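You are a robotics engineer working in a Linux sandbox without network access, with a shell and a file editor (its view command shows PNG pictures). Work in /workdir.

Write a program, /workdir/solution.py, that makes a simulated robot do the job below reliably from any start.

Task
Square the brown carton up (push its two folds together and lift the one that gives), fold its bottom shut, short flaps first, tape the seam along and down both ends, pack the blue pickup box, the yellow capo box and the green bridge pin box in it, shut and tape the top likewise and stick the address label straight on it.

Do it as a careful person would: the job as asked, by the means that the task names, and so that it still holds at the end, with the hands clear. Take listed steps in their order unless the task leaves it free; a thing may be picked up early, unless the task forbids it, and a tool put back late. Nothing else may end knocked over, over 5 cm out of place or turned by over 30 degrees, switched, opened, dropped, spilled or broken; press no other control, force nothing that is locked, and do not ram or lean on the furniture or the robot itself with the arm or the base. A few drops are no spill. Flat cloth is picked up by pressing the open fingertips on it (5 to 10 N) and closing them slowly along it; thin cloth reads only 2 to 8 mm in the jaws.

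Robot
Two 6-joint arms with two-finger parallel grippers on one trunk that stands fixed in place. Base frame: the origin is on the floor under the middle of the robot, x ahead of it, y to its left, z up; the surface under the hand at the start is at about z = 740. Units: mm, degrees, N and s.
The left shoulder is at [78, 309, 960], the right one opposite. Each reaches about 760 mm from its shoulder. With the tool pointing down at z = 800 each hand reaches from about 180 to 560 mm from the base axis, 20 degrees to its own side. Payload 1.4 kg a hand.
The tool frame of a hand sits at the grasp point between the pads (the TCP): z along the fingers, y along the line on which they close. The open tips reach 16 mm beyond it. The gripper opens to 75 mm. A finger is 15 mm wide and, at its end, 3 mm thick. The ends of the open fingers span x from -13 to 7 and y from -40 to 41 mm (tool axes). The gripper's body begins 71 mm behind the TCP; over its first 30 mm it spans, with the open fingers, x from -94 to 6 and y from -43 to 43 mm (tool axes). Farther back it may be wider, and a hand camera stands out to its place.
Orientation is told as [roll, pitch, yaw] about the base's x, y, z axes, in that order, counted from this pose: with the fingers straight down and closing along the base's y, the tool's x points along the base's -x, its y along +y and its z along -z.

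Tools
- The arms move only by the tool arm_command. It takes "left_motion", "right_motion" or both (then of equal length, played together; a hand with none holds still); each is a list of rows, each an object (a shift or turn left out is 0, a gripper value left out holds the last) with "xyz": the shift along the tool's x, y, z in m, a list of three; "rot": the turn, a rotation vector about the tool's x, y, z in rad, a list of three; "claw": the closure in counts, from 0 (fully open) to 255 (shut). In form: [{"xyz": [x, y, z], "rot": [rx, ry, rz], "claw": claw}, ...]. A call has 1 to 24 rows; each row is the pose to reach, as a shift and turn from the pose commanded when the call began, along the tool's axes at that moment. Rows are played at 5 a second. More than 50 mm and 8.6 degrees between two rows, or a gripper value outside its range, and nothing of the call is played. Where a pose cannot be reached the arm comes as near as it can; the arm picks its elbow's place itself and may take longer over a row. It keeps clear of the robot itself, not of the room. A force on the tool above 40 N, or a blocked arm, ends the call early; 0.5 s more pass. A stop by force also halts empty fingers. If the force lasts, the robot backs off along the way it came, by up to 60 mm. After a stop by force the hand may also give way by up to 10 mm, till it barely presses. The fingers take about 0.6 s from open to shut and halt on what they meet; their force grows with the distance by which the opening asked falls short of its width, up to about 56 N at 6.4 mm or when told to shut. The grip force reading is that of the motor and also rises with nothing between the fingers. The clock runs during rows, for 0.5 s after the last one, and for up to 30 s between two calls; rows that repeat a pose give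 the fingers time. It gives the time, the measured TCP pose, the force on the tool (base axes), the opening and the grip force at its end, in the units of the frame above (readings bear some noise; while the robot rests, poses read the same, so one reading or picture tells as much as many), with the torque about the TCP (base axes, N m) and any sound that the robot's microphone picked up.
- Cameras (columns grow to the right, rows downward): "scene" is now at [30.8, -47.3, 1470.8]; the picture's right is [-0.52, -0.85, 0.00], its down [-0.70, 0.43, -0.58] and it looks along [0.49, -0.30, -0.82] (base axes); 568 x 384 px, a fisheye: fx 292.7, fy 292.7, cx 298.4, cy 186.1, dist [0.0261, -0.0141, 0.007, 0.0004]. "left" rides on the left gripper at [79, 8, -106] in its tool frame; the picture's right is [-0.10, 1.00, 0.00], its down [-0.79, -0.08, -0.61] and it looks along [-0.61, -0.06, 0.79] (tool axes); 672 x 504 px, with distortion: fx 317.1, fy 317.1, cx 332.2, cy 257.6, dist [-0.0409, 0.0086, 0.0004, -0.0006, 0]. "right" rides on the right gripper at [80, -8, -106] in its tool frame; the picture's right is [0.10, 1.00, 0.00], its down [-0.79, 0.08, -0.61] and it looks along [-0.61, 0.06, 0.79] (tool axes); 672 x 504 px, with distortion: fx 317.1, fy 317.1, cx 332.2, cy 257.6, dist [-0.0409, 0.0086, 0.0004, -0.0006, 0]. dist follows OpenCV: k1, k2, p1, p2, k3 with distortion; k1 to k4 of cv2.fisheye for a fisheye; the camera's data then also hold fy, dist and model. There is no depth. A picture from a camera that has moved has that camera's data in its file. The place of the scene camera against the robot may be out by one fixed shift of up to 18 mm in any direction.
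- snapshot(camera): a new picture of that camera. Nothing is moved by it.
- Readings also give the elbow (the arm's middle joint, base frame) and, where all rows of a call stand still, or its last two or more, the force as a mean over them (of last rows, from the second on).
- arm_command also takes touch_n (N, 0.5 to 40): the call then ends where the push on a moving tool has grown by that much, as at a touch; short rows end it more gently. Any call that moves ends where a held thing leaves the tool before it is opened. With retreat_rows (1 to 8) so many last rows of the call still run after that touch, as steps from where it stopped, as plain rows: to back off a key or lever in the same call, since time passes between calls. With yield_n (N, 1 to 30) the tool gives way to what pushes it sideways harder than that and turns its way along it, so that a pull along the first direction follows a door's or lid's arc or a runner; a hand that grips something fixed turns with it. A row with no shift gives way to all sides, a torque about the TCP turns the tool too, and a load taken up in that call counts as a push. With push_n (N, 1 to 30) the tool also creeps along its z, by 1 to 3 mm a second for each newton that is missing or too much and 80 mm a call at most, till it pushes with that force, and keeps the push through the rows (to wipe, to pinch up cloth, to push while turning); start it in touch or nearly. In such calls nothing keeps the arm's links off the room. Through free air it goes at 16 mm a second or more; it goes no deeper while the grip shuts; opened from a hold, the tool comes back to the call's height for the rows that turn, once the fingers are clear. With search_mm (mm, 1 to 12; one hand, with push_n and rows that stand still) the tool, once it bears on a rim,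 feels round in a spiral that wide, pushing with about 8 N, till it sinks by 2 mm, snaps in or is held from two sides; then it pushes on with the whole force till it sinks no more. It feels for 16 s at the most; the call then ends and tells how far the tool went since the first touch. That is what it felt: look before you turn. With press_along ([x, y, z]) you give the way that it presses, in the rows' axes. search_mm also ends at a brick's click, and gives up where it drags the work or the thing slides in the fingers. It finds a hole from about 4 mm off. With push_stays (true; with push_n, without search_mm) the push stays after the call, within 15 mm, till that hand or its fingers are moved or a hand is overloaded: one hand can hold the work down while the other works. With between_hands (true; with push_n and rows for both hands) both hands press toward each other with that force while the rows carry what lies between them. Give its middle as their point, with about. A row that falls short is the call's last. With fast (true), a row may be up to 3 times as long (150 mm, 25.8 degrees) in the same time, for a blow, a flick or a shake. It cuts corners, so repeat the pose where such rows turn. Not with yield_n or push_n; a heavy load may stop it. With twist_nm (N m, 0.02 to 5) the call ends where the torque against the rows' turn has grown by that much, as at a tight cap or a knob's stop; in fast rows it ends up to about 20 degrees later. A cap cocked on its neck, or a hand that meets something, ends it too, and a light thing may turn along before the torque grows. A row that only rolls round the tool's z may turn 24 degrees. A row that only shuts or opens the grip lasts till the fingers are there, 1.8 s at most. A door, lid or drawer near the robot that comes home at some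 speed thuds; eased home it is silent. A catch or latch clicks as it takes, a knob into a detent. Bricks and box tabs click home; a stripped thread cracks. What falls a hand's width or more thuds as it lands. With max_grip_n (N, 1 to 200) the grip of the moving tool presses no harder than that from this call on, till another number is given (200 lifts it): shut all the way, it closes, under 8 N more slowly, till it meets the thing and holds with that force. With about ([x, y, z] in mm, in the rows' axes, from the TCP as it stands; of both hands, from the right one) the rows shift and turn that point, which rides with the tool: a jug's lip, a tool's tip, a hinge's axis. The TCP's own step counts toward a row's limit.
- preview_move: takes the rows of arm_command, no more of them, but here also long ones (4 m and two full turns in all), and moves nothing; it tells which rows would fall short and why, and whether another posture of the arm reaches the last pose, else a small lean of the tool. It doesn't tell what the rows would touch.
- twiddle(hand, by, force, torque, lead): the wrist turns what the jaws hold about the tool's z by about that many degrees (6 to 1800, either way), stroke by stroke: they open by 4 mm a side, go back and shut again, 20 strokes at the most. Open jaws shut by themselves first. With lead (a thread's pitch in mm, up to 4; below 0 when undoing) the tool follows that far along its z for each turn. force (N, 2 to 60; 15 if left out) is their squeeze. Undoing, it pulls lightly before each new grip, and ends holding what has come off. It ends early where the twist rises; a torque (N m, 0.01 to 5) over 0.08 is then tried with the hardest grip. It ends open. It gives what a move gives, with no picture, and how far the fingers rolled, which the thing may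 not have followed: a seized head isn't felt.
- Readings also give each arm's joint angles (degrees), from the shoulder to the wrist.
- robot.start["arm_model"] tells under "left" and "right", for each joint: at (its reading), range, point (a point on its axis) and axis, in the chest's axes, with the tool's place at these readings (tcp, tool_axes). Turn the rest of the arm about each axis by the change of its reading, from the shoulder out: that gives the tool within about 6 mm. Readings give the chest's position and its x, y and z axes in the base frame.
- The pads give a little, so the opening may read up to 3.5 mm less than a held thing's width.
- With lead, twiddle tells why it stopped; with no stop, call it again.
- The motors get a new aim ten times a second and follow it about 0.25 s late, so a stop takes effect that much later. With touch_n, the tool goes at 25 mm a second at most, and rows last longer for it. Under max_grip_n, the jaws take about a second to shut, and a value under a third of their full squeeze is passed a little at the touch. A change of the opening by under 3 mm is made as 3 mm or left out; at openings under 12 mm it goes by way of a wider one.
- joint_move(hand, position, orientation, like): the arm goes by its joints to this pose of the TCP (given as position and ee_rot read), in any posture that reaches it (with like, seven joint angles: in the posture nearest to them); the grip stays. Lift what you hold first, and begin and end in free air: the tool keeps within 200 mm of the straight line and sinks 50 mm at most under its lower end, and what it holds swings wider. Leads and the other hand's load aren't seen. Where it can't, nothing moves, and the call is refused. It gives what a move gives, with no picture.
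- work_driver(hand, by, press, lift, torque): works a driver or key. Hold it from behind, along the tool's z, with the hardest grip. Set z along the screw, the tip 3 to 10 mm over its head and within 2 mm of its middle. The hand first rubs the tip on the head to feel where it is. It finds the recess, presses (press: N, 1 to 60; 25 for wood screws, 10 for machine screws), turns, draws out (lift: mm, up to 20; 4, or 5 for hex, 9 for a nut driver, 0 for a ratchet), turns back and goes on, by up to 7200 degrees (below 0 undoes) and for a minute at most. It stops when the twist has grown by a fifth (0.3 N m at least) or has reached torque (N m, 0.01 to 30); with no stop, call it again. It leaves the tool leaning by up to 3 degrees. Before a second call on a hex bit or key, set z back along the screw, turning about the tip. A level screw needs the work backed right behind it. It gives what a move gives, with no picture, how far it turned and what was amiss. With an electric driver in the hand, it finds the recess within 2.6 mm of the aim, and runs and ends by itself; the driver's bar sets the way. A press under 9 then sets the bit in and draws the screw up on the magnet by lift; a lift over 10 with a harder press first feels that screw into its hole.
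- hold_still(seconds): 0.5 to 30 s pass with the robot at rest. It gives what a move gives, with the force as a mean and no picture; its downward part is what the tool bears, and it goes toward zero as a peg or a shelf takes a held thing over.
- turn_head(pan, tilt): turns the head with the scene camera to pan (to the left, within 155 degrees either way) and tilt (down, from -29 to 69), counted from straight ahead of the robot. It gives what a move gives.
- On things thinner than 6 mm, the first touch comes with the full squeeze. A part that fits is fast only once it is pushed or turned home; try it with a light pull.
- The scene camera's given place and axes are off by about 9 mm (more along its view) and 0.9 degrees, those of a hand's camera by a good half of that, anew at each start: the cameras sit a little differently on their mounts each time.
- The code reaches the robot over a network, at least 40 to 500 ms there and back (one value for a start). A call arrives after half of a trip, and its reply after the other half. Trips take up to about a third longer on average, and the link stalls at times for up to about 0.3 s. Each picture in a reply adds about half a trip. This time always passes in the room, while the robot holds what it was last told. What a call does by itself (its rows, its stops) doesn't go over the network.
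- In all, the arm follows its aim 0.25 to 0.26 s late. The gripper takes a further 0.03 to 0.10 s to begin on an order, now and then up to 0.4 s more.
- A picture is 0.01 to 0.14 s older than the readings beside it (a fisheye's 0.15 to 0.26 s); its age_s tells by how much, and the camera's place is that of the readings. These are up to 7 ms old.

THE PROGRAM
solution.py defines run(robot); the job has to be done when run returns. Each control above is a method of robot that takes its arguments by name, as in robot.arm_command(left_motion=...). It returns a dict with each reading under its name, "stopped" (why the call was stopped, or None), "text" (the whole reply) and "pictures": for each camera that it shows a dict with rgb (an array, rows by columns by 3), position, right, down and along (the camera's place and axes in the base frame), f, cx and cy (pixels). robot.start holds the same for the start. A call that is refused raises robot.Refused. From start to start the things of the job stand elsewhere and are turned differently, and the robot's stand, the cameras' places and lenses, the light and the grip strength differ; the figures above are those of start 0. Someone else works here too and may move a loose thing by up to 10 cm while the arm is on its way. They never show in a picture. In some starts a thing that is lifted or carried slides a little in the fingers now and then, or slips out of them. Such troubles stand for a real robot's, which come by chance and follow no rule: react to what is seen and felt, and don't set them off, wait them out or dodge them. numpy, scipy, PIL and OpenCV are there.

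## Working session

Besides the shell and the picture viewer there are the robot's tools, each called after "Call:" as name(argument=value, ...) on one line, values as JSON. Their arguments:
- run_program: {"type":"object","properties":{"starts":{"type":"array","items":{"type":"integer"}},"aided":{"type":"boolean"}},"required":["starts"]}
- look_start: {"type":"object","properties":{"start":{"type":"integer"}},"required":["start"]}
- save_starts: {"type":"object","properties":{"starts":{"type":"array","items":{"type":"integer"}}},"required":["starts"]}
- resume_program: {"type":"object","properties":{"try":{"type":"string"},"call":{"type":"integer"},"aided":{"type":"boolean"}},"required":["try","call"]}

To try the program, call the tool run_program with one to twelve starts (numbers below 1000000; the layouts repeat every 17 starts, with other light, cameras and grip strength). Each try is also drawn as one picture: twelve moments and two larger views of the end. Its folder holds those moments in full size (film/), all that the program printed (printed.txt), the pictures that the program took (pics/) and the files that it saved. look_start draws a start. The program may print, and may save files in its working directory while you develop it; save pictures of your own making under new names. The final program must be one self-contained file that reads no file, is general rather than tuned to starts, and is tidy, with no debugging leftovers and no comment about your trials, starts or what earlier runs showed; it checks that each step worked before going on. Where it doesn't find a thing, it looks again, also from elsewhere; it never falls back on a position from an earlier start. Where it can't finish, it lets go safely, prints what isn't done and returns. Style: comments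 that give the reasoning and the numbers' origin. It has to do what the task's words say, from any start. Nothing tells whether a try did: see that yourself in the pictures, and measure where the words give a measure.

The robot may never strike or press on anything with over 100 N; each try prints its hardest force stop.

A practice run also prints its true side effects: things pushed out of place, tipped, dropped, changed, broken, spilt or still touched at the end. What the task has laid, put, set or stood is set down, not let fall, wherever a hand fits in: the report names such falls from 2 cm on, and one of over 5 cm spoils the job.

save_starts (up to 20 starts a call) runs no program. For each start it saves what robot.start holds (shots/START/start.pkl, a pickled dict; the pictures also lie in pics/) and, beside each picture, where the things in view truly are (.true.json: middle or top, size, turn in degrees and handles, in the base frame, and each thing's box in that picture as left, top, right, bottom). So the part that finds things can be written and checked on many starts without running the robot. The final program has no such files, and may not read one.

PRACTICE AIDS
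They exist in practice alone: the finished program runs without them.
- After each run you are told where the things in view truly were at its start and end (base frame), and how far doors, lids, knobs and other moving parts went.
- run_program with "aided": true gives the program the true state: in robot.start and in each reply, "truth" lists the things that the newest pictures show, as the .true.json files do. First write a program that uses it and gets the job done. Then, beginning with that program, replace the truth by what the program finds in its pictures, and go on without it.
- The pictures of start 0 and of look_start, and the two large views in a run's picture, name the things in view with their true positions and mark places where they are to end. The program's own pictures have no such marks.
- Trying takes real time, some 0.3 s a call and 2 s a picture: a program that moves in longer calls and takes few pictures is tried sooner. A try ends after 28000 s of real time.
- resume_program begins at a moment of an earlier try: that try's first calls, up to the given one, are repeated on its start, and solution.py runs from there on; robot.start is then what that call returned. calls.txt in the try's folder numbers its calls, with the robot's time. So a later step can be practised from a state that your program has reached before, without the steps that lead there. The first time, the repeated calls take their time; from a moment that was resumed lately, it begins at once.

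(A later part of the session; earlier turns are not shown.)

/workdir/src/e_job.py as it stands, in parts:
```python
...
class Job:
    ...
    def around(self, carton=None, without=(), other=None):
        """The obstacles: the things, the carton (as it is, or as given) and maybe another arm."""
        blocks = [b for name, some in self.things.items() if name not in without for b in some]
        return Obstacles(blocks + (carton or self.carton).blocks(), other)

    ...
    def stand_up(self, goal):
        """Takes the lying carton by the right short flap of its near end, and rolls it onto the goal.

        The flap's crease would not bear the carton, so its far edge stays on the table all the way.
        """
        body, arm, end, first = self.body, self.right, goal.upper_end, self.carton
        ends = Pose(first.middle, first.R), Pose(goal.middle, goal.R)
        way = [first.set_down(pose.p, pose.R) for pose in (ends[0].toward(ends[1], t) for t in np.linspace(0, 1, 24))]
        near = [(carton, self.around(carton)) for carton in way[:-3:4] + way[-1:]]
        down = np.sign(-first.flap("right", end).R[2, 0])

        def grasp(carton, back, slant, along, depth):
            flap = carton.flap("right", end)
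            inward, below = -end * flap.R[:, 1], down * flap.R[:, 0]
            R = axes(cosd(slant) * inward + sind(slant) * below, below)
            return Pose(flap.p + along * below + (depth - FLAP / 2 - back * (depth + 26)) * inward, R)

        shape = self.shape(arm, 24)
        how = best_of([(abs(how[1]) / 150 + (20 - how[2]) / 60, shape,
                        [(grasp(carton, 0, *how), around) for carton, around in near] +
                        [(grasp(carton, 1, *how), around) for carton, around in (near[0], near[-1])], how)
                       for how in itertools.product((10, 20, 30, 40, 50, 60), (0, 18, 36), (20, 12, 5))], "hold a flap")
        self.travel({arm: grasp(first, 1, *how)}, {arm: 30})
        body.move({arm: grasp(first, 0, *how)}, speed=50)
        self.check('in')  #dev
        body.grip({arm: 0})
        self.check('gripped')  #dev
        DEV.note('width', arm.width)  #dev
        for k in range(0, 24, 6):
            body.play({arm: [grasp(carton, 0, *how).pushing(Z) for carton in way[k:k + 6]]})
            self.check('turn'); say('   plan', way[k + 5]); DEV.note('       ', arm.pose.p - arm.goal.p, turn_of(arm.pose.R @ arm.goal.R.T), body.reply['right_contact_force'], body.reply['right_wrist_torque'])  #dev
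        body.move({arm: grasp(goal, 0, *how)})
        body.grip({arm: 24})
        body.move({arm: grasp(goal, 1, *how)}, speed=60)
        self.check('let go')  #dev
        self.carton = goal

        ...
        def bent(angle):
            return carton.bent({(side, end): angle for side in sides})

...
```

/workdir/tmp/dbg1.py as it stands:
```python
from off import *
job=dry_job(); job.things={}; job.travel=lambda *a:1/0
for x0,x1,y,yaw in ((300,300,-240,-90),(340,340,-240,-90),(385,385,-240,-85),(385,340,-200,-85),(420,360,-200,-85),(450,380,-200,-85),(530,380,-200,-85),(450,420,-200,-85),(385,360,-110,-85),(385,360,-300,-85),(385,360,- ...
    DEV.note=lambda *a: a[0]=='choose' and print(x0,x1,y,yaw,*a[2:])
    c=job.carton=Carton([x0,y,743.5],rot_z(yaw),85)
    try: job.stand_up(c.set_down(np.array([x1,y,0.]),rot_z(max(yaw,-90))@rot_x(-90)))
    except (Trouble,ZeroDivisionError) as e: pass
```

```bash
cd /workdir; python - <<'E'
s=open('src/e_job.py').read()
s=s.replace("body, arm, end, first = self.body, self.right, goal","body, arm, end, first = self.body, self.left, goal")
s=s.replace('first.flap("right", end).R[2, 0]','first.flap("left", end).R[2, 0]')
s=s.replace('''        def grasp(carton, back, slant, along, depth):
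            flap = carton.flap("right", end)
''','''        def grasp(carton, back, slant, along, depth, bend):
            flap = carton.flap("left", end, -bend * end * carton.R[2, 1])
''')
s=s.replace("(abs(how[1]) / 150 + (20 - how[2]) / 60, shape,","(abs(how[1]) / 150 + (20 - how[2]) / 60 + abs(how[3] - 25) / 60, shape,")
s=s.replace("(0, 18, 36), (20, 12, 5))]","(0, 18, 36), (20, 10), (25, 35, 45))]")
s=s.replace("near = [(carton, self.around(carton)) for carton in way[:-3:4] + way[-1:]]",'near = [(carton, self.around(carton.bent({("left", end): 60 * (carton is not first)}))) for carton in way[:-3:4] + way[-1:]]')
s=s.replace("body.reply['right_contact_force'], body.reply['right_wrist_torque']","body.reply['left_contact_force'], body.reply['left_wrist_torque']")
open('src/e_job.py','w').write(s)
E
dev/py tmp/dbg1.py
```

```text
300 300 -240 -90 -11.65 -11.93 [40, 18, 20, 35] station 7/9 room 27 q [ 91.  51.  78.  56. 140.  91.] gap -73.5 block 2 [   0.    0. 1000.] ball 4
340 340 -240 -90 -11.01 -11.42 [30, 36, 20, 35] station 7/9 room 28 q [ 89.  54.  82.  46. 150.  87.] gap -69.7 block 2 [   0.    0. 1000.] ball 5
385 385 -240 -85 -7.7 -8.27 [30, 36, 20, 45] station 7/9 room 28 q [ 84.  60.  71.  53. 150.  88.] gap -49.8 block 2 [   0.    0. 1000.] ball 5
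385 340 -200 -85 -5.93 -6.34 [40, 36, 20, 35] station 7/9 room 35 q [ 81.  49.  88.  43. 140.  83.] gap -39.2 block 2 [   0.    0. 1000.] ball 5
420 360 -200 -85 -4.02 -4.59 [40, 36, 20, 45] station 0/9 room 39 q [ 70.  49.  87.  31. 139.  67.] gap -27.7 block 11 [ 333.4 -220.7  894.7] ball [-82. -33. -82.  14.]
450 380 -200 -85 -2.36 -2.94 [30, 36, 10, 35] station 7/9 room 29 q [ 75.  51.  90.  27. 149.  71.] gap -17.8 block 2 [   0.    0. 1000.] ball 5
530 380 -200 -85 0.19 -0.31 [20, 0, 10, 45] station 0/9 room 26 q [ 64.  51.  91.  -4. 152.  39.] gap -2.5 block 11 [ 443.4 -220.7  894.7] ball [-64.2 -12.  -44.8   0. ]
450 420 -200 -85 -3.97 -4.43 [20, 18, 20, 45] station 7/9 room 19 q [ 78.  50.  93.  22. 159.  69.] gap -27.4 block 2 [   0.    0. 1000.] ball 5
385 360 -110 -85 -3.55 -3.84 [40, 18, 20, 35] station 7/9 room 38 q [ 78.  31. 116.  30. 140.  79.] gap -24.9 block 2 [   0.    0. 1000.] ball [  84.    0. -116.   24.]
385 360 -300 -85 -7.66 -8.4 [30, 36, 10, 45] station 7/9 room 10 q [ 85.  84.  23.  78. 150.  90.] gap -49.6 block 2 [   0.    0. 1000.] ball 5
385 360 -240 -70 -10.72 -11.29 [60, 36, 20, 45] station 7/9 room -32 q [205. 150. 207. 120. 210. 150.] gap -67.9 block 0 [600.   0. 540.] ball 5
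500 380 -240 -113 -1.85 -2.3 [20, 18, 20, 45] station 0/9 room 44 q [ 54.  49. 108. -44. 121.   7.] gap -14.7 block 0 [600.   0. 540.] ball [  84.    0. -116.   24.]
```

```bash
cd /workdir && wc -l src/*.py dev/*
```

```text
  313 src/a_core.py
  213 src/b_view.py
  136 src/c_plan.py
   68 src/d_carton.py
  207 src/e_job.py
    7 dev/b.py
   11 dev/crop.py
  101 dev/devlib.py
   21 dev/kin.py
    3 dev/lg.sh
  196 dev/lib0.py
  199 dev/lib1.py
    7 dev/mk.py
   13 dev/mont.py
   32 dev/off.py
    2 dev/py
    3 dev/short.sh
 1532 total
```

```bash
cd /workdir && cat src/a_core.py
```

```text
import itertools
import pickle  #dev

import cv2
import numpy as np
from scipy.optimize import least_squares
from scipy.spatial.transform import Rotation

X, Y, Z = np.eye(3)
NONE = np.zeros(3)
TABLE = 740.0


class Trouble(Exception):
    """A step did not come off, and going on would do harm."""


# ---------------------------------------------------------------- geometry

def unit(v):
    return np.asarray(v, float) / np.linalg.norm(v)


def cosd(a):
    return np.cos(np.radians(a))


def sind(a):
    return np.sin(np.radians(a))


def atan2d(y, x):
    return np.degrees(np.arctan2(y, x))


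def wrap(a, period=360):
    return (a + period / 2) % period - period / 2


def rot_x(a):
    c, s = cosd(a), sind(a)
    return np.array([[1, 0, 0], [0, c, -s], [0, s, c]])


def rot_y(a):
    c, s = cosd(a), sind(a)
    return np.array([[c, 0, s], [0, 1, 0], [-s, 0, c]])


def rot_z(a):
    c, s = cosd(a), sind(a)
    return np.array([[c, -s, 0], [s, c, 0], [0, 0, 1]])


def turn(vector):
    """The rotation about a vector by its length in degrees."""
    return cv2.Rodrigues(np.radians(np.asarray(vector, float)))[0]


def turn_of(R):
    return np.degrees(Rotation.from_matrix(R).as_rotvec())


def rpy(roll, pitch, yaw):
    """Tool axes for the robot's roll, pitch and yaw (all 0: fingers down)."""
    return rot_z(yaw) @ rot_y(pitch) @ rot_x(roll) @ np.diag([-1.0, 1.0, -1.0])


def axes(z, x):
    """Axes with this z, and with x as near the given one as can be."""
    z = unit(z)
    x = unit(x - z * (z @ x))
    return np.column_stack([x, np.cross(z, x), z])


def cross_matrix(v):
    return np.cross(np.eye(3), v[..., None, :])


# -------------------------------------------------------------------- arms

# Lengths in mm, from robot.start["arm_model"] and matched to the pose readings.
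UPPER_ARM, FOREARM, WRIST_LINK = 264.0, np.array([245.0, 0, 60]), 74.0
WRIST_TO_TCP = np.array([44.0, 0, 166.3])           # in tool axes
TOOL_IN_WRIST = np.array([[0, 0, 1.0], [0, 1, 0], [-1, 0, 0]])
JOINT_LOW = np.array([-148, -88, 2, -88, 2, -118.0])
JOINT_HIGH = np.array([173, 118, 175, 88, 178, 118.0])
# The joints are springs (N m/rad: torque read over lag) with dry friction, which leaves
# each of them short of its aim by this many degrees.
JOINT_SPRING = np.array([80, 80, 80, 10, 10, 10.0])
JOINT_STICK = np.array([0.2, 0.62, 0.56, 0.42, 0.48, 0.36])
TIP = 16.0          # the fingertips reach so far beyond the TCP
OPEN = 75.0


class Pose:
    """A place of the tool, with what it is to exert there: a force (N) and a moment (N m)."""

    def __init__(self, p, R, force=NONE, moment=NONE):
        self.p, self.R = np.array(p, float), R
        self.force, self.moment = np.array(force, float), np.array(moment, float)

    def shifted(self, by):
        return Pose(self.p + by, self.R, self.force, self.moment)

    def pushing(self, force, at=None):
        """The same place with one more force, which acts at the given point."""
        lever = NONE if at is None else (at - self.p) / 1000
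        return Pose(self.p, self.R, self.force + force, self.moment + np.cross(lever, force))

    def toward(self, other, t):
        R = self.R @ turn(t * turn_of(self.R.T @ other.R))
        return Pose(self.p + t * (other.p - self.p), R, self.force + t * (other.force - self.force),
                    self.moment + t * (other.moment - self.moment))

    def apart(self, other):
        return np.linalg.norm(other.p - self.p), np.linalg.norm(turn_of(self.R.T @ other.R))


def tip_at(point, R):
    return Pose(point - TIP * R[:, 2], R)


class Arm:
    """One arm: its geometry, its errors as calibrated, and what it was last told."""

    def __init__(self, name):
        self.name, self.side = name, 1 if name == "right" else -1
        self.base = np.array([60.0, -300 * self.side, 960])
        self.offset, self.shift = np.zeros(6), np.zeros(3)      # true = read + these
        self.camera = None                  # the hand camera's place and axes in the tool frame
        self.q = self.width = None          # joints and opening as read
        self.told = None                    # the commanded pose, from which the rows count
        self.goal = None                    # where the tool is meant to be, truly
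        self.heading, self.trim = np.zeros(6), np.zeros(6)

    def chain(self, q):
        """Points on the six joint axes, the axes, and the tool's pose, for ideal joints."""
        R = rot_z(self.side * q[0])
        points, along = [self.base, self.base + 20 * R[:, 0]], [self.side * Z, R[:, 1]]
        for angle, link in ((q[1], UPPER_ARM * Z), (q[2] - 90, FOREARM), (q[3], WRIST_LINK * X)):
            R = R @ rot_y(angle)
            points.append(points[-1] + R @ link)
            along.append(R[:, 1])
        along[-1] = -self.side * R[:, 2]
        R = R @ rot_z(-self.side * (q[4] - 90))
        points.append(points[-1])
        along.append(self.side * R[:, 0])
        R = R @ rot_x(self.side * q[5]) @ TOOL_IN_WRIST
        return np.array(points), np.array(along), Pose(points[-1] + R @ WRIST_TO_TCP, R)

    def solve(self, p, R):
        """Ideal joints for a pose, elbow up; far outside the limits where it is out of reach."""
        wrist = p - R @ WRIST_TO_TCP - self.base
        yaw = atan2d(wrist[1], wrist[0])
        M = rot_z(-yaw) @ R @ TOOL_IN_WRIST.T
        swing, dip = np.degrees(np.arcsin(np.clip(M[1, 0], -1, 1))), atan2d(-M[2, 0], M[0, 0])
        M = rot_z(-swing) @ rot_y(-dip) @ M
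        out = np.hypot(wrist[0], wrist[1]) - 20 - WRIST_LINK * cosd(dip)
        up = wrist[2] + WRIST_LINK * sind(dip)
        span = np.hypot(out, up)
        cosine = (UPPER_ARM ** 2 + span ** 2 - FOREARM @ FOREARM) / (2 * UPPER_ARM * span)
        if abs(cosine) > 1:
            return JOINT_HIGH + 30 + 100 * (abs(cosine) - 1)
        shoulder = 90 - atan2d(up, out) - np.degrees(np.arccos(cosine))
        forearm = atan2d(FOREARM[2], FOREARM[0]) - atan2d(up - UPPER_ARM * cosd(shoulder),
                                                          out - UPPER_ARM * sind(shoulder))
        return np.array([self.side * yaw, shoulder, forearm - shoulder + 90, dip - forearm,
                         90 - self.side * swing, self.side * atan2d(M[2, 1], M[1, 1])])

    def pose_at(self, q):
        """The tool's true pose where the joints read q."""
        return self.chain(q + self.offset)[2].shifted(self.shift)

    def joints_for(self, pose):
        """What the joints read when the tool is truly at this pose."""
        return self.solve(pose.p - self.shift, pose.R) - self.offset

    @property
    def pose(self):
        return self.pose_at(self.q)

    def jacobian(self, q):
        points, along, tool = self.chain(q)
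        return np.hstack([np.cross(along, (tool.p - points) / 1000), along]).T

    def wind_up(self, pose, q):
        """How far the joints must be told beyond q for their springs to exert the pose's load."""
        if not (pose.force.any() or pose.moment.any()):
            return np.zeros(6)
        return np.degrees(self.jacobian(q).T @ np.r_[pose.force, pose.moment] / JOINT_SPRING)

    def room(self, pose):
        """Degrees left to the nearest joint limit, at the pose and at the command for it."""
        q = self.joints_for(pose)
        both = np.array([q, q + self.wind_up(pose, q)])
        return min((both - JOINT_LOW).min(), (JOINT_HIGH - both).min())

    def command_for(self, pose):
        """The pose to command so that the tool comes to this one, with its load and friction."""
        q = self.joints_for(pose)
        step = q - self.joints_for(self.goal)
        self.heading = np.clip(self.heading + step / 0.15, -1, 1)
        self.goal = pose
        q = q + self.wind_up(pose, q) + JOINT_STICK * self.heading + self.trim
        return self.chain(np.clip(q, JOINT_LOW + 0.3, JOINT_HIGH - 0.3))[2]

    def line(self, poses, speed, spin=35.0):
        """Rows from the present goal straight through the poses, at so many mm and degrees a second."""
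        rows, last = [], self.goal
        for pose in poses:
            mm, degrees = last.apart(pose)
            newtons = np.linalg.norm(pose.force - last.force)
            n = int(np.ceil(max(5 * mm / speed, 5 * degrees / spin, newtons / 2.5, 1e-6)))
            rows += [last.toward(pose, (i + 1) / n) for i in range(n)]
            last = pose
        return rows

    def swing(self, first, last, step=38.0, angle=7.0):
        """Rows from one pose to another with all joints turning evenly."""
        a, b = self.joints_for(first), self.joints_for(last)
        probe = [self.pose_at(a + (b - a) * t) for t in np.linspace(0, 1, 9)]
        gaps = np.array([p.apart(q) for p, q in zip(probe, probe[1:])]).max(0)
        n = int(np.ceil(8 * max(gaps[0] / step, gaps[1] / angle, 1e-6)))
        rows = []
        for t in np.arange(1, n + 1) / n:
            at, load = self.pose_at(a + (b - a) * t), first.toward(last, t)
            rows.append(Pose(at.p, at.R, load.force, load.moment))
        return rows


def claw(width):
    return int(np.clip(round(255 * (1 - width / OPEN)), 0, 255))


class Body:
    """The robot, moved in true poses."""

    def __init__(self, robot):
        self.robot = robot
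        self.left, self.right = self.arms = Arm("left"), Arm("right")
        self.head = (NONE, np.eye(3))       # the scene camera's error, in its own axes
        self.take(robot.start)
        self.start_afresh()

    def take(self, reply):
        self.reply = reply
        for arm in self.arms:
            read = Pose(reply[arm.name + "_position"], rpy(*reply[arm.name + "_ee_rot"]))
            arm.q, arm.width = arm.solve(read.p, read.R), reply[arm.name + "_grip_width"]

    def start_afresh(self):
        """At the start and after any stop, both arms count their rows from where they are read."""
        for arm in self.arms:
            arm.told, arm.goal = arm.chain(arm.q)[2], arm.pose
            arm.heading, arm.trim = np.zeros(6), np.zeros(6)

    def play(self, paths, widths=None, **options):
        """Plays a list of poses for each arm, together. Tells whether they ran to their end."""
        count = max(len(path) for path in paths.values())
        for arm, path in paths.items():
            if min(arm.room(pose) for pose in path) < -2:
                raise Trouble(f"the {arm.name} arm cannot reach")
        last, rows = {arm: arm.told for arm in paths}, []
        for i in range(count):
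            row = {arm: arm.command_for(path[min(i, len(path) - 1)]) for arm, path in paths.items()}
            gaps = np.array([last[arm].apart(row[arm]) for arm in paths]).max(0)
            n = int(max(gaps[0] / 48, gaps[1] / 8.3)) + 1       # a row may be 50 mm and 8.6 degrees
            rows += [{arm: last[arm].toward(row[arm], (k + 1) / n) for arm in paths} for k in range(n)]
            last = row
        for first in range(0, len(rows), 24):
            motions = {}
            for arm in paths:
                poses, old = [row[arm] for row in rows[first:first + 24]], arm.told
                grip = {"claw": claw(widths[arm])} if widths and arm in widths else {}
                motions[arm.name + "_motion"] = [
                    {"xyz": (old.R.T @ (pose.p - old.p) / 1000).tolist(),
                     "rot": np.radians(turn_of(old.R.T @ pose.R)).tolist(), **grip} for pose in poses]
                arm.told = poses[-1]
            self.take(self.robot.arm_command(**motions, **options))
            DEV.moved(self, paths)  #dev
            if self.reply["stopped"]:
                self.start_afresh()
                return False
        return True

    def move(self, goals, speed=150.0, spin=35.0, widths=None, **options):
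        """Moves arms in straight lines, each to a pose or through a list of them."""
        paths = {arm: arm.line(goal if isinstance(goal, list) else [goal], speed, spin)
                 for arm, goal in goals.items()}
        return self.play(paths, widths, **options)

    def settle(self, *arms, within=1.2):
        """Takes out what the joints still lack of their goals; for tools that touch nothing."""
        for _ in range(4):
            off = [arm for arm in arms if max(np.array(arm.pose.apart(arm.goal)) * [1, 2]) > within]
            if not off:
                break
            for arm in off:
                error = arm.joints_for(arm.goal) - arm.q
                worth = abs(error) > 0.08
                # A joint that overshot has to cross its whole friction band first.
                arm.trim += worth * error * np.where(error * arm.heading > 0, 1.0, 0.4)
                arm.heading = np.where(worth, np.sign(error), arm.heading)
            self.play({arm: [arm.goal] * 2 for arm in off})

    def grip(self, widths, **options):
        self.play({arm: [arm.goal] * 4 for arm in widths}, widths, **options)

    def look(self, camera):
        picture = self.robot.snapshot(camera=camera)
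        DEV.looked(self, camera, picture)  #dev
        return View(picture["pictures"][camera], self, camera)
```

```bash
cd /workdir && cat src/c_plan.py src/d_carton.py src/e_job.py
```

```text
# ------------------------------------------------------ keeping clear of things

class Block:
    """A box-shaped piece of the room."""

    def __init__(self, centre, R, size):
        self.p, self.R, self.half = np.array(centre, float), R, np.array(size, float) / 2

    def at(self, x=0.0, y=0.0, z=0.0):
        return self.p + self.R @ [x, y, z]


ROOM = [Block([600, 0, TABLE - 200], np.eye(3), [2000, 3000, 400]),     # the table's plane
        Block([20, 0, 875], np.eye(3), [170, 700, 70]),                 # the beam that bears the arms
        Block([0, 0, 1000], np.eye(3), [150, 170, 1000])]               # the trunk and the head's mast


def hand_shape(width):
    """Balls (x, y, z, radius) in the tool frame that stand for the fingers, palm, motor and camera."""
    balls = []
    for side in (1, -1):
        end, root = finger_points(width, side).reshape(2, 4, 3)
        for t in (0, 0.15, 0.33, 0.55, 0.78, 1):
            corners = end + t * (root - end)
            balls += [[*p, 0] for p in corners]
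            if t > 0.3:
                balls += [[*(corners[0] + corners[2]) / 2, 0], [*(corners[1] + corners[3]) / 2, 0]]
    balls += [[x, y, -82, 14] for x in (-82, -44, -6) for y in (-33, 0, 33)]
    balls += [[-44, 0, z, 36] for z in (-115, -140)] + [[25, 0, -112, 16], [52, 0, -116, 16], [84, 0, -116, 24]]
    return np.array(balls, float)


class Shape:
    """An arm with its hand at one opening and what it carries (balls in the tool frame)."""

    def __init__(self, arm, width, load=None):
        self.arm, self.balls = arm, hand_shape(width)
        # The fingertips may touch; farther back, more room is wanted, up to 12 mm.
        self.want = np.clip(0.2 * (TIP - self.balls[:, 2]) - 3, -3, 12)
        if load is not None:
            self.balls, self.want = np.vstack([self.balls, load]), np.r_[self.want, np.zeros(len(load))]
        self.want = np.r_[self.want, [12] * 6]

    def spheres(self, pose):
        joints = self.arm.chain(self.arm.joints_for(pose))[0] + self.arm.shift
        elbow, wrist = joints[2], joints[3]
        limb = [joints[4], wrist] + [wrist + t * (elbow - wrist) for t in (0.25, 0.5, 0.75, 1)]
        return (np.vstack([pose.p + self.balls[:, :3] @ pose.R.T, limb]),
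                np.r_[self.balls[:, 3], 40, 42, 36, 36, 42, 48])


class Obstacles:
    """Blocks, and the other arm, to keep clear of."""

    def __init__(self, blocks, other=None):
        blocks = ROOM + list(blocks)
        self.p, self.R, self.half = (np.array([getattr(b, k) for b in blocks]) for k in ("p", "R", "half"))
        self.other = other and other[0].spheres(other[1])

    def spare(self, shape, pose):
        """Millimetres of room beyond what is wanted, where it is least."""
        points, radii = shape.spheres(pose)
        out = abs((points - self.p[:, None]) @ self.R) - self.half[:, None]
        gap = (np.linalg.norm(np.maximum(out, 0), axis=2) + np.minimum(out.max(2), 0)).min(0)
        if self.other:
            between = np.linalg.norm(points[:, None] - self.other[0], axis=2) - self.other[1]
            gap = np.minimum(gap, between.min(1) - 5)
        return (gap - radii - shape.want).min()


def ease(shape, stations, at_least=-np.inf):
    """How well an arm does at (pose, obstacles) stations: below 0 it can't, and 1 is ample."""
    worst = min(1.0, min(shape.arm.room(pose) for pose, _ in stations) / 12)
    for pose, obstacles in stations:
        if worst <= at_least:
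            break
        # Since the fingertips touch, 3 mm to spare is the most that a working pose can have.
        worst = min(worst, obstacles.spare(shape, pose) / 6 + 0.6)
    return worst


def best_of(options, what):
    """Of (cost, shape, stations, answer) options, the answer whose ease less its cost is greatest."""
    score, best, its_ease = -np.inf, None, -np.inf
    for cost, shape, stations, answer in sorted(options, key=lambda option: option[0]):
        if 1 - cost <= score:
            break
        found = ease(shape, stations, score + cost)
        if found - cost > score:
            score, best, its_ease = found - cost, answer, found
            DEV.best = shape, stations, answer  #dev
    DEV.chose(what, its_ease, score)  #dev
    if its_ease < -0.5:
        raise Trouble(f"no way to {what}")
    return best


def route(shape, obstacles, first, last):
    """Rows for a free way between two poses: the shortest clear one over up to two stops."""
    arm, chance = shape.arm, np.random.default_rng(0)
    a, b = arm.joints_for(first), arm.joints_for(last)
    ends = [min(obstacles.spare(shape, pose), 14) - 1 for pose in (first, last)]

    def stop(end, t, wide):
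        """A posture near one end, or on the way, and higher up."""
        pose = arm.pose_at(a + t * (b - a)) if end is None else end
        lift = chance.uniform(0, 1.5) * Z - chance.uniform(0, 1) * pose.R[:, 2] + chance.normal(0, 0.3, 3)
        q = arm.joints_for(pose.shifted(wide * lift))
        if (q > JOINT_HIGH + 25).all():
            q = arm.joints_for(pose) + chance.normal(0, 12, 6) - [0, 15, 0, 15, 0, 0]
        return np.clip(q + chance.normal(0, wide / 25, 6), JOINT_LOW + 8, JOINT_HIGH - 8)

    ways = [[a, b]]
    for wide in np.repeat([50, 90, 140, 200], 25):
        ways += [[a, stop(None, chance.uniform(0.2, 0.8), wide), b], [a, stop(first, 0, wide), stop(last, 1, wide), b]]
    ways.sort(key=lambda way: np.linalg.norm(np.diff(way, axis=0) * [2, 2, 2, 1, 1, 0.5], axis=1).sum())
    best = (-np.inf, None)
    for way in ways:
        poses = [first] + [Pose(at.p, at.R, last.force, last.moment) for at in map(arm.pose_at, way[1:-1])] + [last]
        rows, worst = [row for p, q in zip(poses, poses[1:]) for row in arm.swing(p, q)], 0.0
        for row in rows[len(rows) // 2:] + rows[:len(rows) // 2]:
            # Near its ends a way can't have more room than they have.
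            want = min(14, *(end + 0.15 * np.linalg.norm(row.p - pose.p) for end, pose in zip(ends, (first, last))))
            worst = min(worst, obstacles.spare(shape, row) - want)
            if worst <= best[0]:
                break
        if worst > best[0]:
            best = (worst, rows)
        if worst == 0:
            break
    DEV.note('route', arm.name, round(best[0], 1), len(best[1]))  #dev
    if best[0] < -22:
        raise Trouble(f"no free way for the {arm.name} arm")
    return best[1]


# ------------------------------------------------------------------ the carton

CARD = 3.5
LONG, WIDE, TALL = 220.0, 150.0, 101.5      # inside; the folds hinge at the inner faces
FLAP = 74.7


class Carton:
    """The carton in its own axes: x along its length to the right, y from its bottom to its top.

    Its origin is the middle of the front wall's inner face, and z points from there into it.
    square is the angle of the folds: 0 when flat, 90 when squared up.
    """
    SIDES = ("front", "right", "back", "left")

    def __init__(self, p, R, square, flaps=None):
        self.p, self.R, self.square = np.array(p, float), R, square
        self.flaps = dict(flaps or {(side, end): 0.0 for side in self.SIDES for end in (-1, 1)})

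    def at(self, x=0.0, y=0.0, z=0.0):
        return self.p + self.R @ [x, y, z]

    @property
    def middle(self):
        return self.at(x=WIDE / 2 * cosd(self.square), z=WIDE / 2 * sind(self.square))

    def moved(self, middle, R):
        return Carton(middle - R @ self.R.T @ (self.middle - self.p), R, self.square, self.flaps)

    def folded(self, square):
        return Carton(self.p, self.R, square, self.flaps)

    def bent(self, flaps):
        return Carton(self.p, self.R, self.square, {**self.flaps, **flaps})

    @property
    def upper_end(self):
        return 1 if self.R[2, 1] > 0 else -1

    def wall(self, side):
        """A wall as a block: x along it, y to the top, z inward."""
        c, s = WIDE * cosd(self.square), WIDE * sind(self.square)
        x, z, angle, length = {"front": (0, 0, 0, LONG), "back": (c, s, 180, LONG),
                               "right": (c / 2 + LONG / 2, s / 2, self.square, WIDE),
                               "left": (c / 2 - LONG / 2, s / 2, self.square + 180, WIDE)}[side]
        R = self.R @ rot_y(-angle)
        return Block(self.at(x=x, z=z) - CARD / 2 * R[:, 2], R, [length, TALL, CARD])

    def flap(self, side, end, angle=None):
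        """A flap (end -1: at the bottom, 1: at the top) as a block in the axes of its wall."""
        wall = self.wall(side)
        R = wall.R @ rot_x(end * (self.flaps[side, end] if angle is None else angle))
        hinge = wall.at(y=end * (TALL / 2 - (0 if side in ("front", "back") else CARD)))    # short ones lie deeper
        return Block(hinge + end * FLAP / 2 * R[:, 1], R, [2 * wall.half[0] - 2 * CARD, FLAP, CARD])

    def blocks(self):
        return [self.wall(side) for side in self.SIDES] + [self.flap(*key) for key in self.flaps]

    @property
    def lowest(self):
        return min(block.p[2] - abs(block.R[2]) @ block.half for block in self.blocks())

    def set_down(self, middle, R):
        """The carton standing on the table with these axes, its middle over the given point."""
        carton = self.moved(middle, R)
        return carton.moved(middle + (TABLE - carton.lowest) * Z, R)


# --------------------------------------------------------------------- the job

def stowed(arm):
    """A pose beside the trunk, from which the arm hides nothing of the table."""
    return Pose([90, -560 * arm.side, 950], rpy(0, 0, -120 if arm.side > 0 else 85))


def leaning(toward, by, camera):
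    """Tool axes with the fingers leaning from straight down, and the camera on the given side."""
    return axes(sind(by) * unit(toward) - cosd(by) * Z, np.asarray(camera, float))


class Job:
    def __init__(self, robot):
        self.body = Body(robot)
        self.left, self.right = self.body.arms
        self.carton = None
        self.things = {}        # name: blocks of what else stands on the table
        self.load = {self.left: None, self.right: None}

    def shape(self, arm, width=None):
        return Shape(arm, arm.width if width is None else width, self.load[arm])

    def around(self, carton=None, without=(), other=None):
        """The obstacles: the things, the carton (as it is, or as given) and maybe another arm."""
        blocks = [b for name, some in self.things.items() if name not in without for b in some]
        return Obstacles(blocks + (carton or self.carton).blocks(), other)

    def travel(self, goals, widths=None, exact=True):
        """Takes arms by free ways to their goals, one after the other."""
        for arm, goal in goals.items():
            other = self.left if arm is self.right else self.right
            width = (widths or {}).get(arm, arm.width)
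            arm.trim = np.zeros(6)
            rows = route(self.shape(arm, max(width, arm.width)), self.around(other=(self.shape(other), other.goal)),
                         arm.goal, goal)
            if not self.body.play({arm: rows}, widths):
                raise Trouble(f"the {arm.name} arm met something on its way")
        if exact:
            self.body.settle(*goals)

    # ---------------------------------------------------------------- squaring

    def square_up(self, shift=85.0):
        body, left, right, flat = self.body, self.left, self.right, self.carton
        u = flat.R[:, 0]

        def at(angle):
            """The carton on its way up; it is pushed to the right to make room for the left hand."""
            return Carton(flat.p + u * shift * np.clip((angle - 88) / 4, 0, 1), flat.R, angle)

        def hold(angle, force, y, roll, R):
            # The left fingers lean toward the carton, so that only their lowest edge meets the fold:
            # on the upper layer, a push would hold the carton shut.
            late, raised = np.clip((angle - 88) / 4, 0, 1), np.clip((angle - 65) / 20, 0, 1)
            tip = at(angle).at(-LONG / 2 - 4 - 2 * raised, y, 3 - CARD + 18 * raised)
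            return tip_at(tip, R @ rpy(-roll - late * (57 - roll), 0, 0)).pushing(force * u - np.clip((60 - angle) / 3, 0, 7) * Z, tip)

        def lead(angle, force, y, R):
            # The fold lies against the side of the right fingers, 18 mm up, where they are 10 mm from
            # their middle; from 110 degrees on, their tip bears on the wall.
            depth = np.clip(angle / 5, 4, 18)
            out = CARD + 3 + depth * max(0.385, -cosd(angle) / sind(angle))
            tip = at(angle).at(LONG / 2 + WIDE * cosd(angle) + out, y, WIDE * sind(angle) - depth)
            along = unit(at(angle).at(-LONG / 2, y) - tip) - np.clip((angle - 100) / 50, 0, 1) * Z
            return tip_at(tip, R).pushing(force * unit(along), tip)

        near = {a: self.around(at(a)) for a in (2, 46, 88, 92, 135)}
        options = []
        for y, roll, pitch, yaw in itertools.product((0, -25, 25, -42, 42), (43, 37, 31), (0, 10, 20), (0, 12, -12)):
            way = (y, roll, flat.R @ rot_z(90 + yaw) @ rot_y(-pitch))
            stations = [(hold(2, 0, *way).shifted(-8 * u + 30 * Z), near[2]), (hold(2, 30, *way), near[88]),
                        (hold(92, 6, *way), near[92])]
            options.append((abs(y) / 300 + pitch / 100 + abs(yaw) / 100 + (43 - roll) / 40,
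                            self.shape(left, 0), stations, way))
        by_left = best_of(options, "hold the left fold")
        options = []
        for pitch, yaw in itertools.product((0, 15, 28, -12), (0, 15, -15)):
            way = (by_left[0], flat.R @ rot_z(90 + yaw) @ rpy(0, -pitch, 0))
            stations = [(lead(a, f, *way), near[a]) for a, f in ((2, 30), (46, 10), (88, 5), (92, 5), (135, 8))]
            options.append((abs(pitch) / 100 + abs(yaw) / 100, self.shape(right, 0), stations, way))
        by_right = best_of(options, "lead the right fold")

        def push(*steps, speed=40):
            body.play({left: [hold(a, f * (0.7 if a > 40 else 1), *by_left) for a, f in steps],
                       right: [lead(a, f, *by_right) for a, f in steps]})

        def ramp(a, b, n):
            return np.linspace(a, b, n + 1)[1:]

        foot, fold = hold(2, 0, *by_left).pushing(7 * Z), lead(2, 0, *by_right)
        foot = Pose(foot.p, foot.R)
        self.travel({left: foot.shifted(-9 * u + 30 * Z), right: fold.shifted(10 * u + 30 * Z)}, {left: 0, right: 0}, False)
        body.move({left: foot.shifted(-8 * u + 3 * Z), right: fold.shifted(10 * u + 2 * Z)}, speed=30)
        body.settle(left, right, within=2)
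        body.move({left: foot.shifted(-2 * Z).pushing(2 * u), right: lead(2, 2, *by_right)}, speed=15)
        def span():
            return np.linalg.norm(np.subtract(*(arm.pose.p + TIP * arm.pose.R[:, 2] for arm in body.arms)))

        push(*ramp((2, 2), (2, 10), 4), *ramp((2, 10), (11, 13), 5), (11, 13), (11, 13))
        flat_span = span()
        for force in (28, 33, 36):
            push(*ramp((11, 13), (13, force), 7), (13, force), (13, force), *ramp((13, force), (24, 18), 4),
                 *ramp((24, 18), (36, 13), 5), (36, 13))
            DEV.note(force, round(span() - flat_span, 1)); self.check('f')  #dev
            if span() < flat_span - 11:     # open to 36 degrees, the folds are 17 mm nearer
                break
            push(*ramp((36, 13), (11, 13), 9))
        else:
            raise Trouble("the carton does not open")
        push(*ramp((36, 13), (54, 6), 6), *ramp((54, 6), (88, 3), 12), *ramp((88, 3), (92, 3), 9))
        self.check('90')  #dev
        push(*ramp((92, 3), (120, 4), 10))
        self.check('120')  #dev
        push(*ramp((120, 4), (137, 6), 7))
        self.check('137')  #dev
        push(*ramp((137, 6), (137, 10), 4))
        self.check('137+')  #dev
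        push(*ramp((137, 10), (132, 3), 4), *ramp((132, 3), (92, 0), 10))
        body.move({left: left.goal.shifted(-25 * u + 15 * Z), right: right.goal.shifted(40 * u + 10 * Z)}, speed=60)
        self.check('released')  #dev
        self.carton = at(92).folded(85)

    # ---------------------------------------------------------------- turning

    def stand_up(self, goal):
        """Takes the lying carton by the right short flap of its near end, and rolls it onto the goal.

        The flap's crease would not bear the carton, so its far edge stays on the table all the way.
        """
        body, arm, end, first = self.body, self.left, goal.upper_end, self.carton
        ends = Pose(first.middle, first.R), Pose(goal.middle, goal.R)
        way = [first.set_down(pose.p, pose.R) for pose in (ends[0].toward(ends[1], t) for t in np.linspace(0, 1, 24))]
        near = [(carton, self.around(carton.bent({("left", end): 60 * (carton is not first)}))) for carton in way[:-3:4] + way[-1:]]
        down = np.sign(-first.flap("left", end).R[2, 0])

        def grasp(carton, back, slant, along, depth, bend):
            flap = carton.flap("left", end, -bend * end * carton.R[2, 1])
            inward, below = -end * flap.R[:, 1], down * flap.R[:, 0]
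            R = axes(cosd(slant) * inward + sind(slant) * below, below)
            return Pose(flap.p + along * below + (depth - FLAP / 2 - back * (depth + 26)) * inward, R)

        shape = self.shape(arm, 24)
        how = best_of([(abs(how[1]) / 150 + (20 - how[2]) / 60 + abs(how[3] - 25) / 60, shape,
                        [(grasp(carton, 0, *how), around) for carton, around in near] +
                        [(grasp(carton, 1, *how), around) for carton, around in (near[0], near[-1])], how)
                       for how in itertools.product((10, 20, 30, 40, 50, 60), (0, 18, 36), (20, 10), (25, 35, 45))], "hold a flap")
        self.travel({arm: grasp(first, 1, *how)}, {arm: 30})
        body.move({arm: grasp(first, 0, *how)}, speed=50)
        self.check('in')  #dev
        body.grip({arm: 0})
        self.check('gripped')  #dev
        DEV.note('width', arm.width)  #dev
        for k in range(0, 24, 6):
            body.play({arm: [grasp(carton, 0, *how).pushing(Z) for carton in way[k:k + 6]]})
            self.check('turn'); say('   plan', way[k + 5]); DEV.note('       ', arm.pose.p - arm.goal.p, turn_of(arm.pose.R @ arm.goal.R.T), body.reply['left_contact_force'], body.reply['left_wrist_torque'])  #dev
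        body.move({arm: grasp(goal, 0, *how)})
        body.grip({arm: 24})
        body.move({arm: grasp(goal, 1, *how)}, speed=60)
        self.check('let go')  #dev
        self.carton = goal

    # ---------------------------------------------------------------- folding

    def fold_pair(self, sides, far, leans, stagger):
        """Folds two opposite flaps at once, one with each hand, so that the pushes cancel."""
        body, carton = self.body, self.carton
        end, u = carton.upper_end, carton.R[:, 0]

        def on_flap(arm, angle, force, side, lean, aside, roll):
            flap = carton.flap(side, end, angle)
            R = leaning(-arm.side * rot_z(aside) @ u, lean, np.cross(Z, u)) @ rot_z(roll)
            tip = flap.at(y=end * (60 - FLAP / 2), z=-CARD / 2 - 4) + arm.side * stagger * u
            return tip_at(tip, R).pushing(force * flap.R[:, 2], tip)

        def bent(angle):
            return carton.bent({(side, end): angle for side in sides})

        angles, chosen, free = (-28, 15, 50, 90, far), {}, list(sides)
        for arm, other in ((self.right, self.left), (self.left, self.right)):
            near = [self.around(bent(max(a, 0)), other=(self.shape(other, 0), on_flap(other, a, 0, *chosen[other]))
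                                if chosen else None) for a in angles]
            hows = itertools.product([arm.name] if arm.name in free else free, leans, (0, 20, -20, 40, -40), range(-180, 180, 30))
            shape = self.shape(arm, 0)
            chosen[arm] = best_of([(abs(how[1] - leans[0]) / 60 + abs(how[2]) / 100, shape,
                                    [(on_flap(arm, a, 2, *how), around) for a, around in zip(angles, near)], how)
                                   for how in hows], "fold the flaps")
            free.remove(chosen[arm][0])

        def both(*steps):
            return {arm: [on_flap(arm, a, f, *how) for a, f in steps] for arm, how in chosen.items()}

        self.travel({arm: poses[0] for arm, poses in both((-28, 0)).items()}, dict.fromkeys(chosen, 0))
        body.play(both(*[(a, np.clip(a / 25, 0, 2)) for a in np.arange(-24, 91, 6)]))
        self.check('at 90')  #dev
        body.play(both(*[(a, 2) for a in np.arange(90, far + 1, 5)]))
        self.check('far')  #dev
        body.play(both((far, 3), (far, 4), (far, 5), (far, 5)))
        self.check('far+')  #dev
        body.play(both(*[(a, np.clip((a - far + 30) / 15, 0, 2)) for a in np.arange(far, far - 80, -8)]))
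        self.check('released')  #dev
        self.carton = bent(far - 52)

    def check(self, what):  #dev
        self.seen = true_carton(self, getattr(self, 'seen', self.carton)); say(what, self.seen)  #dev
```

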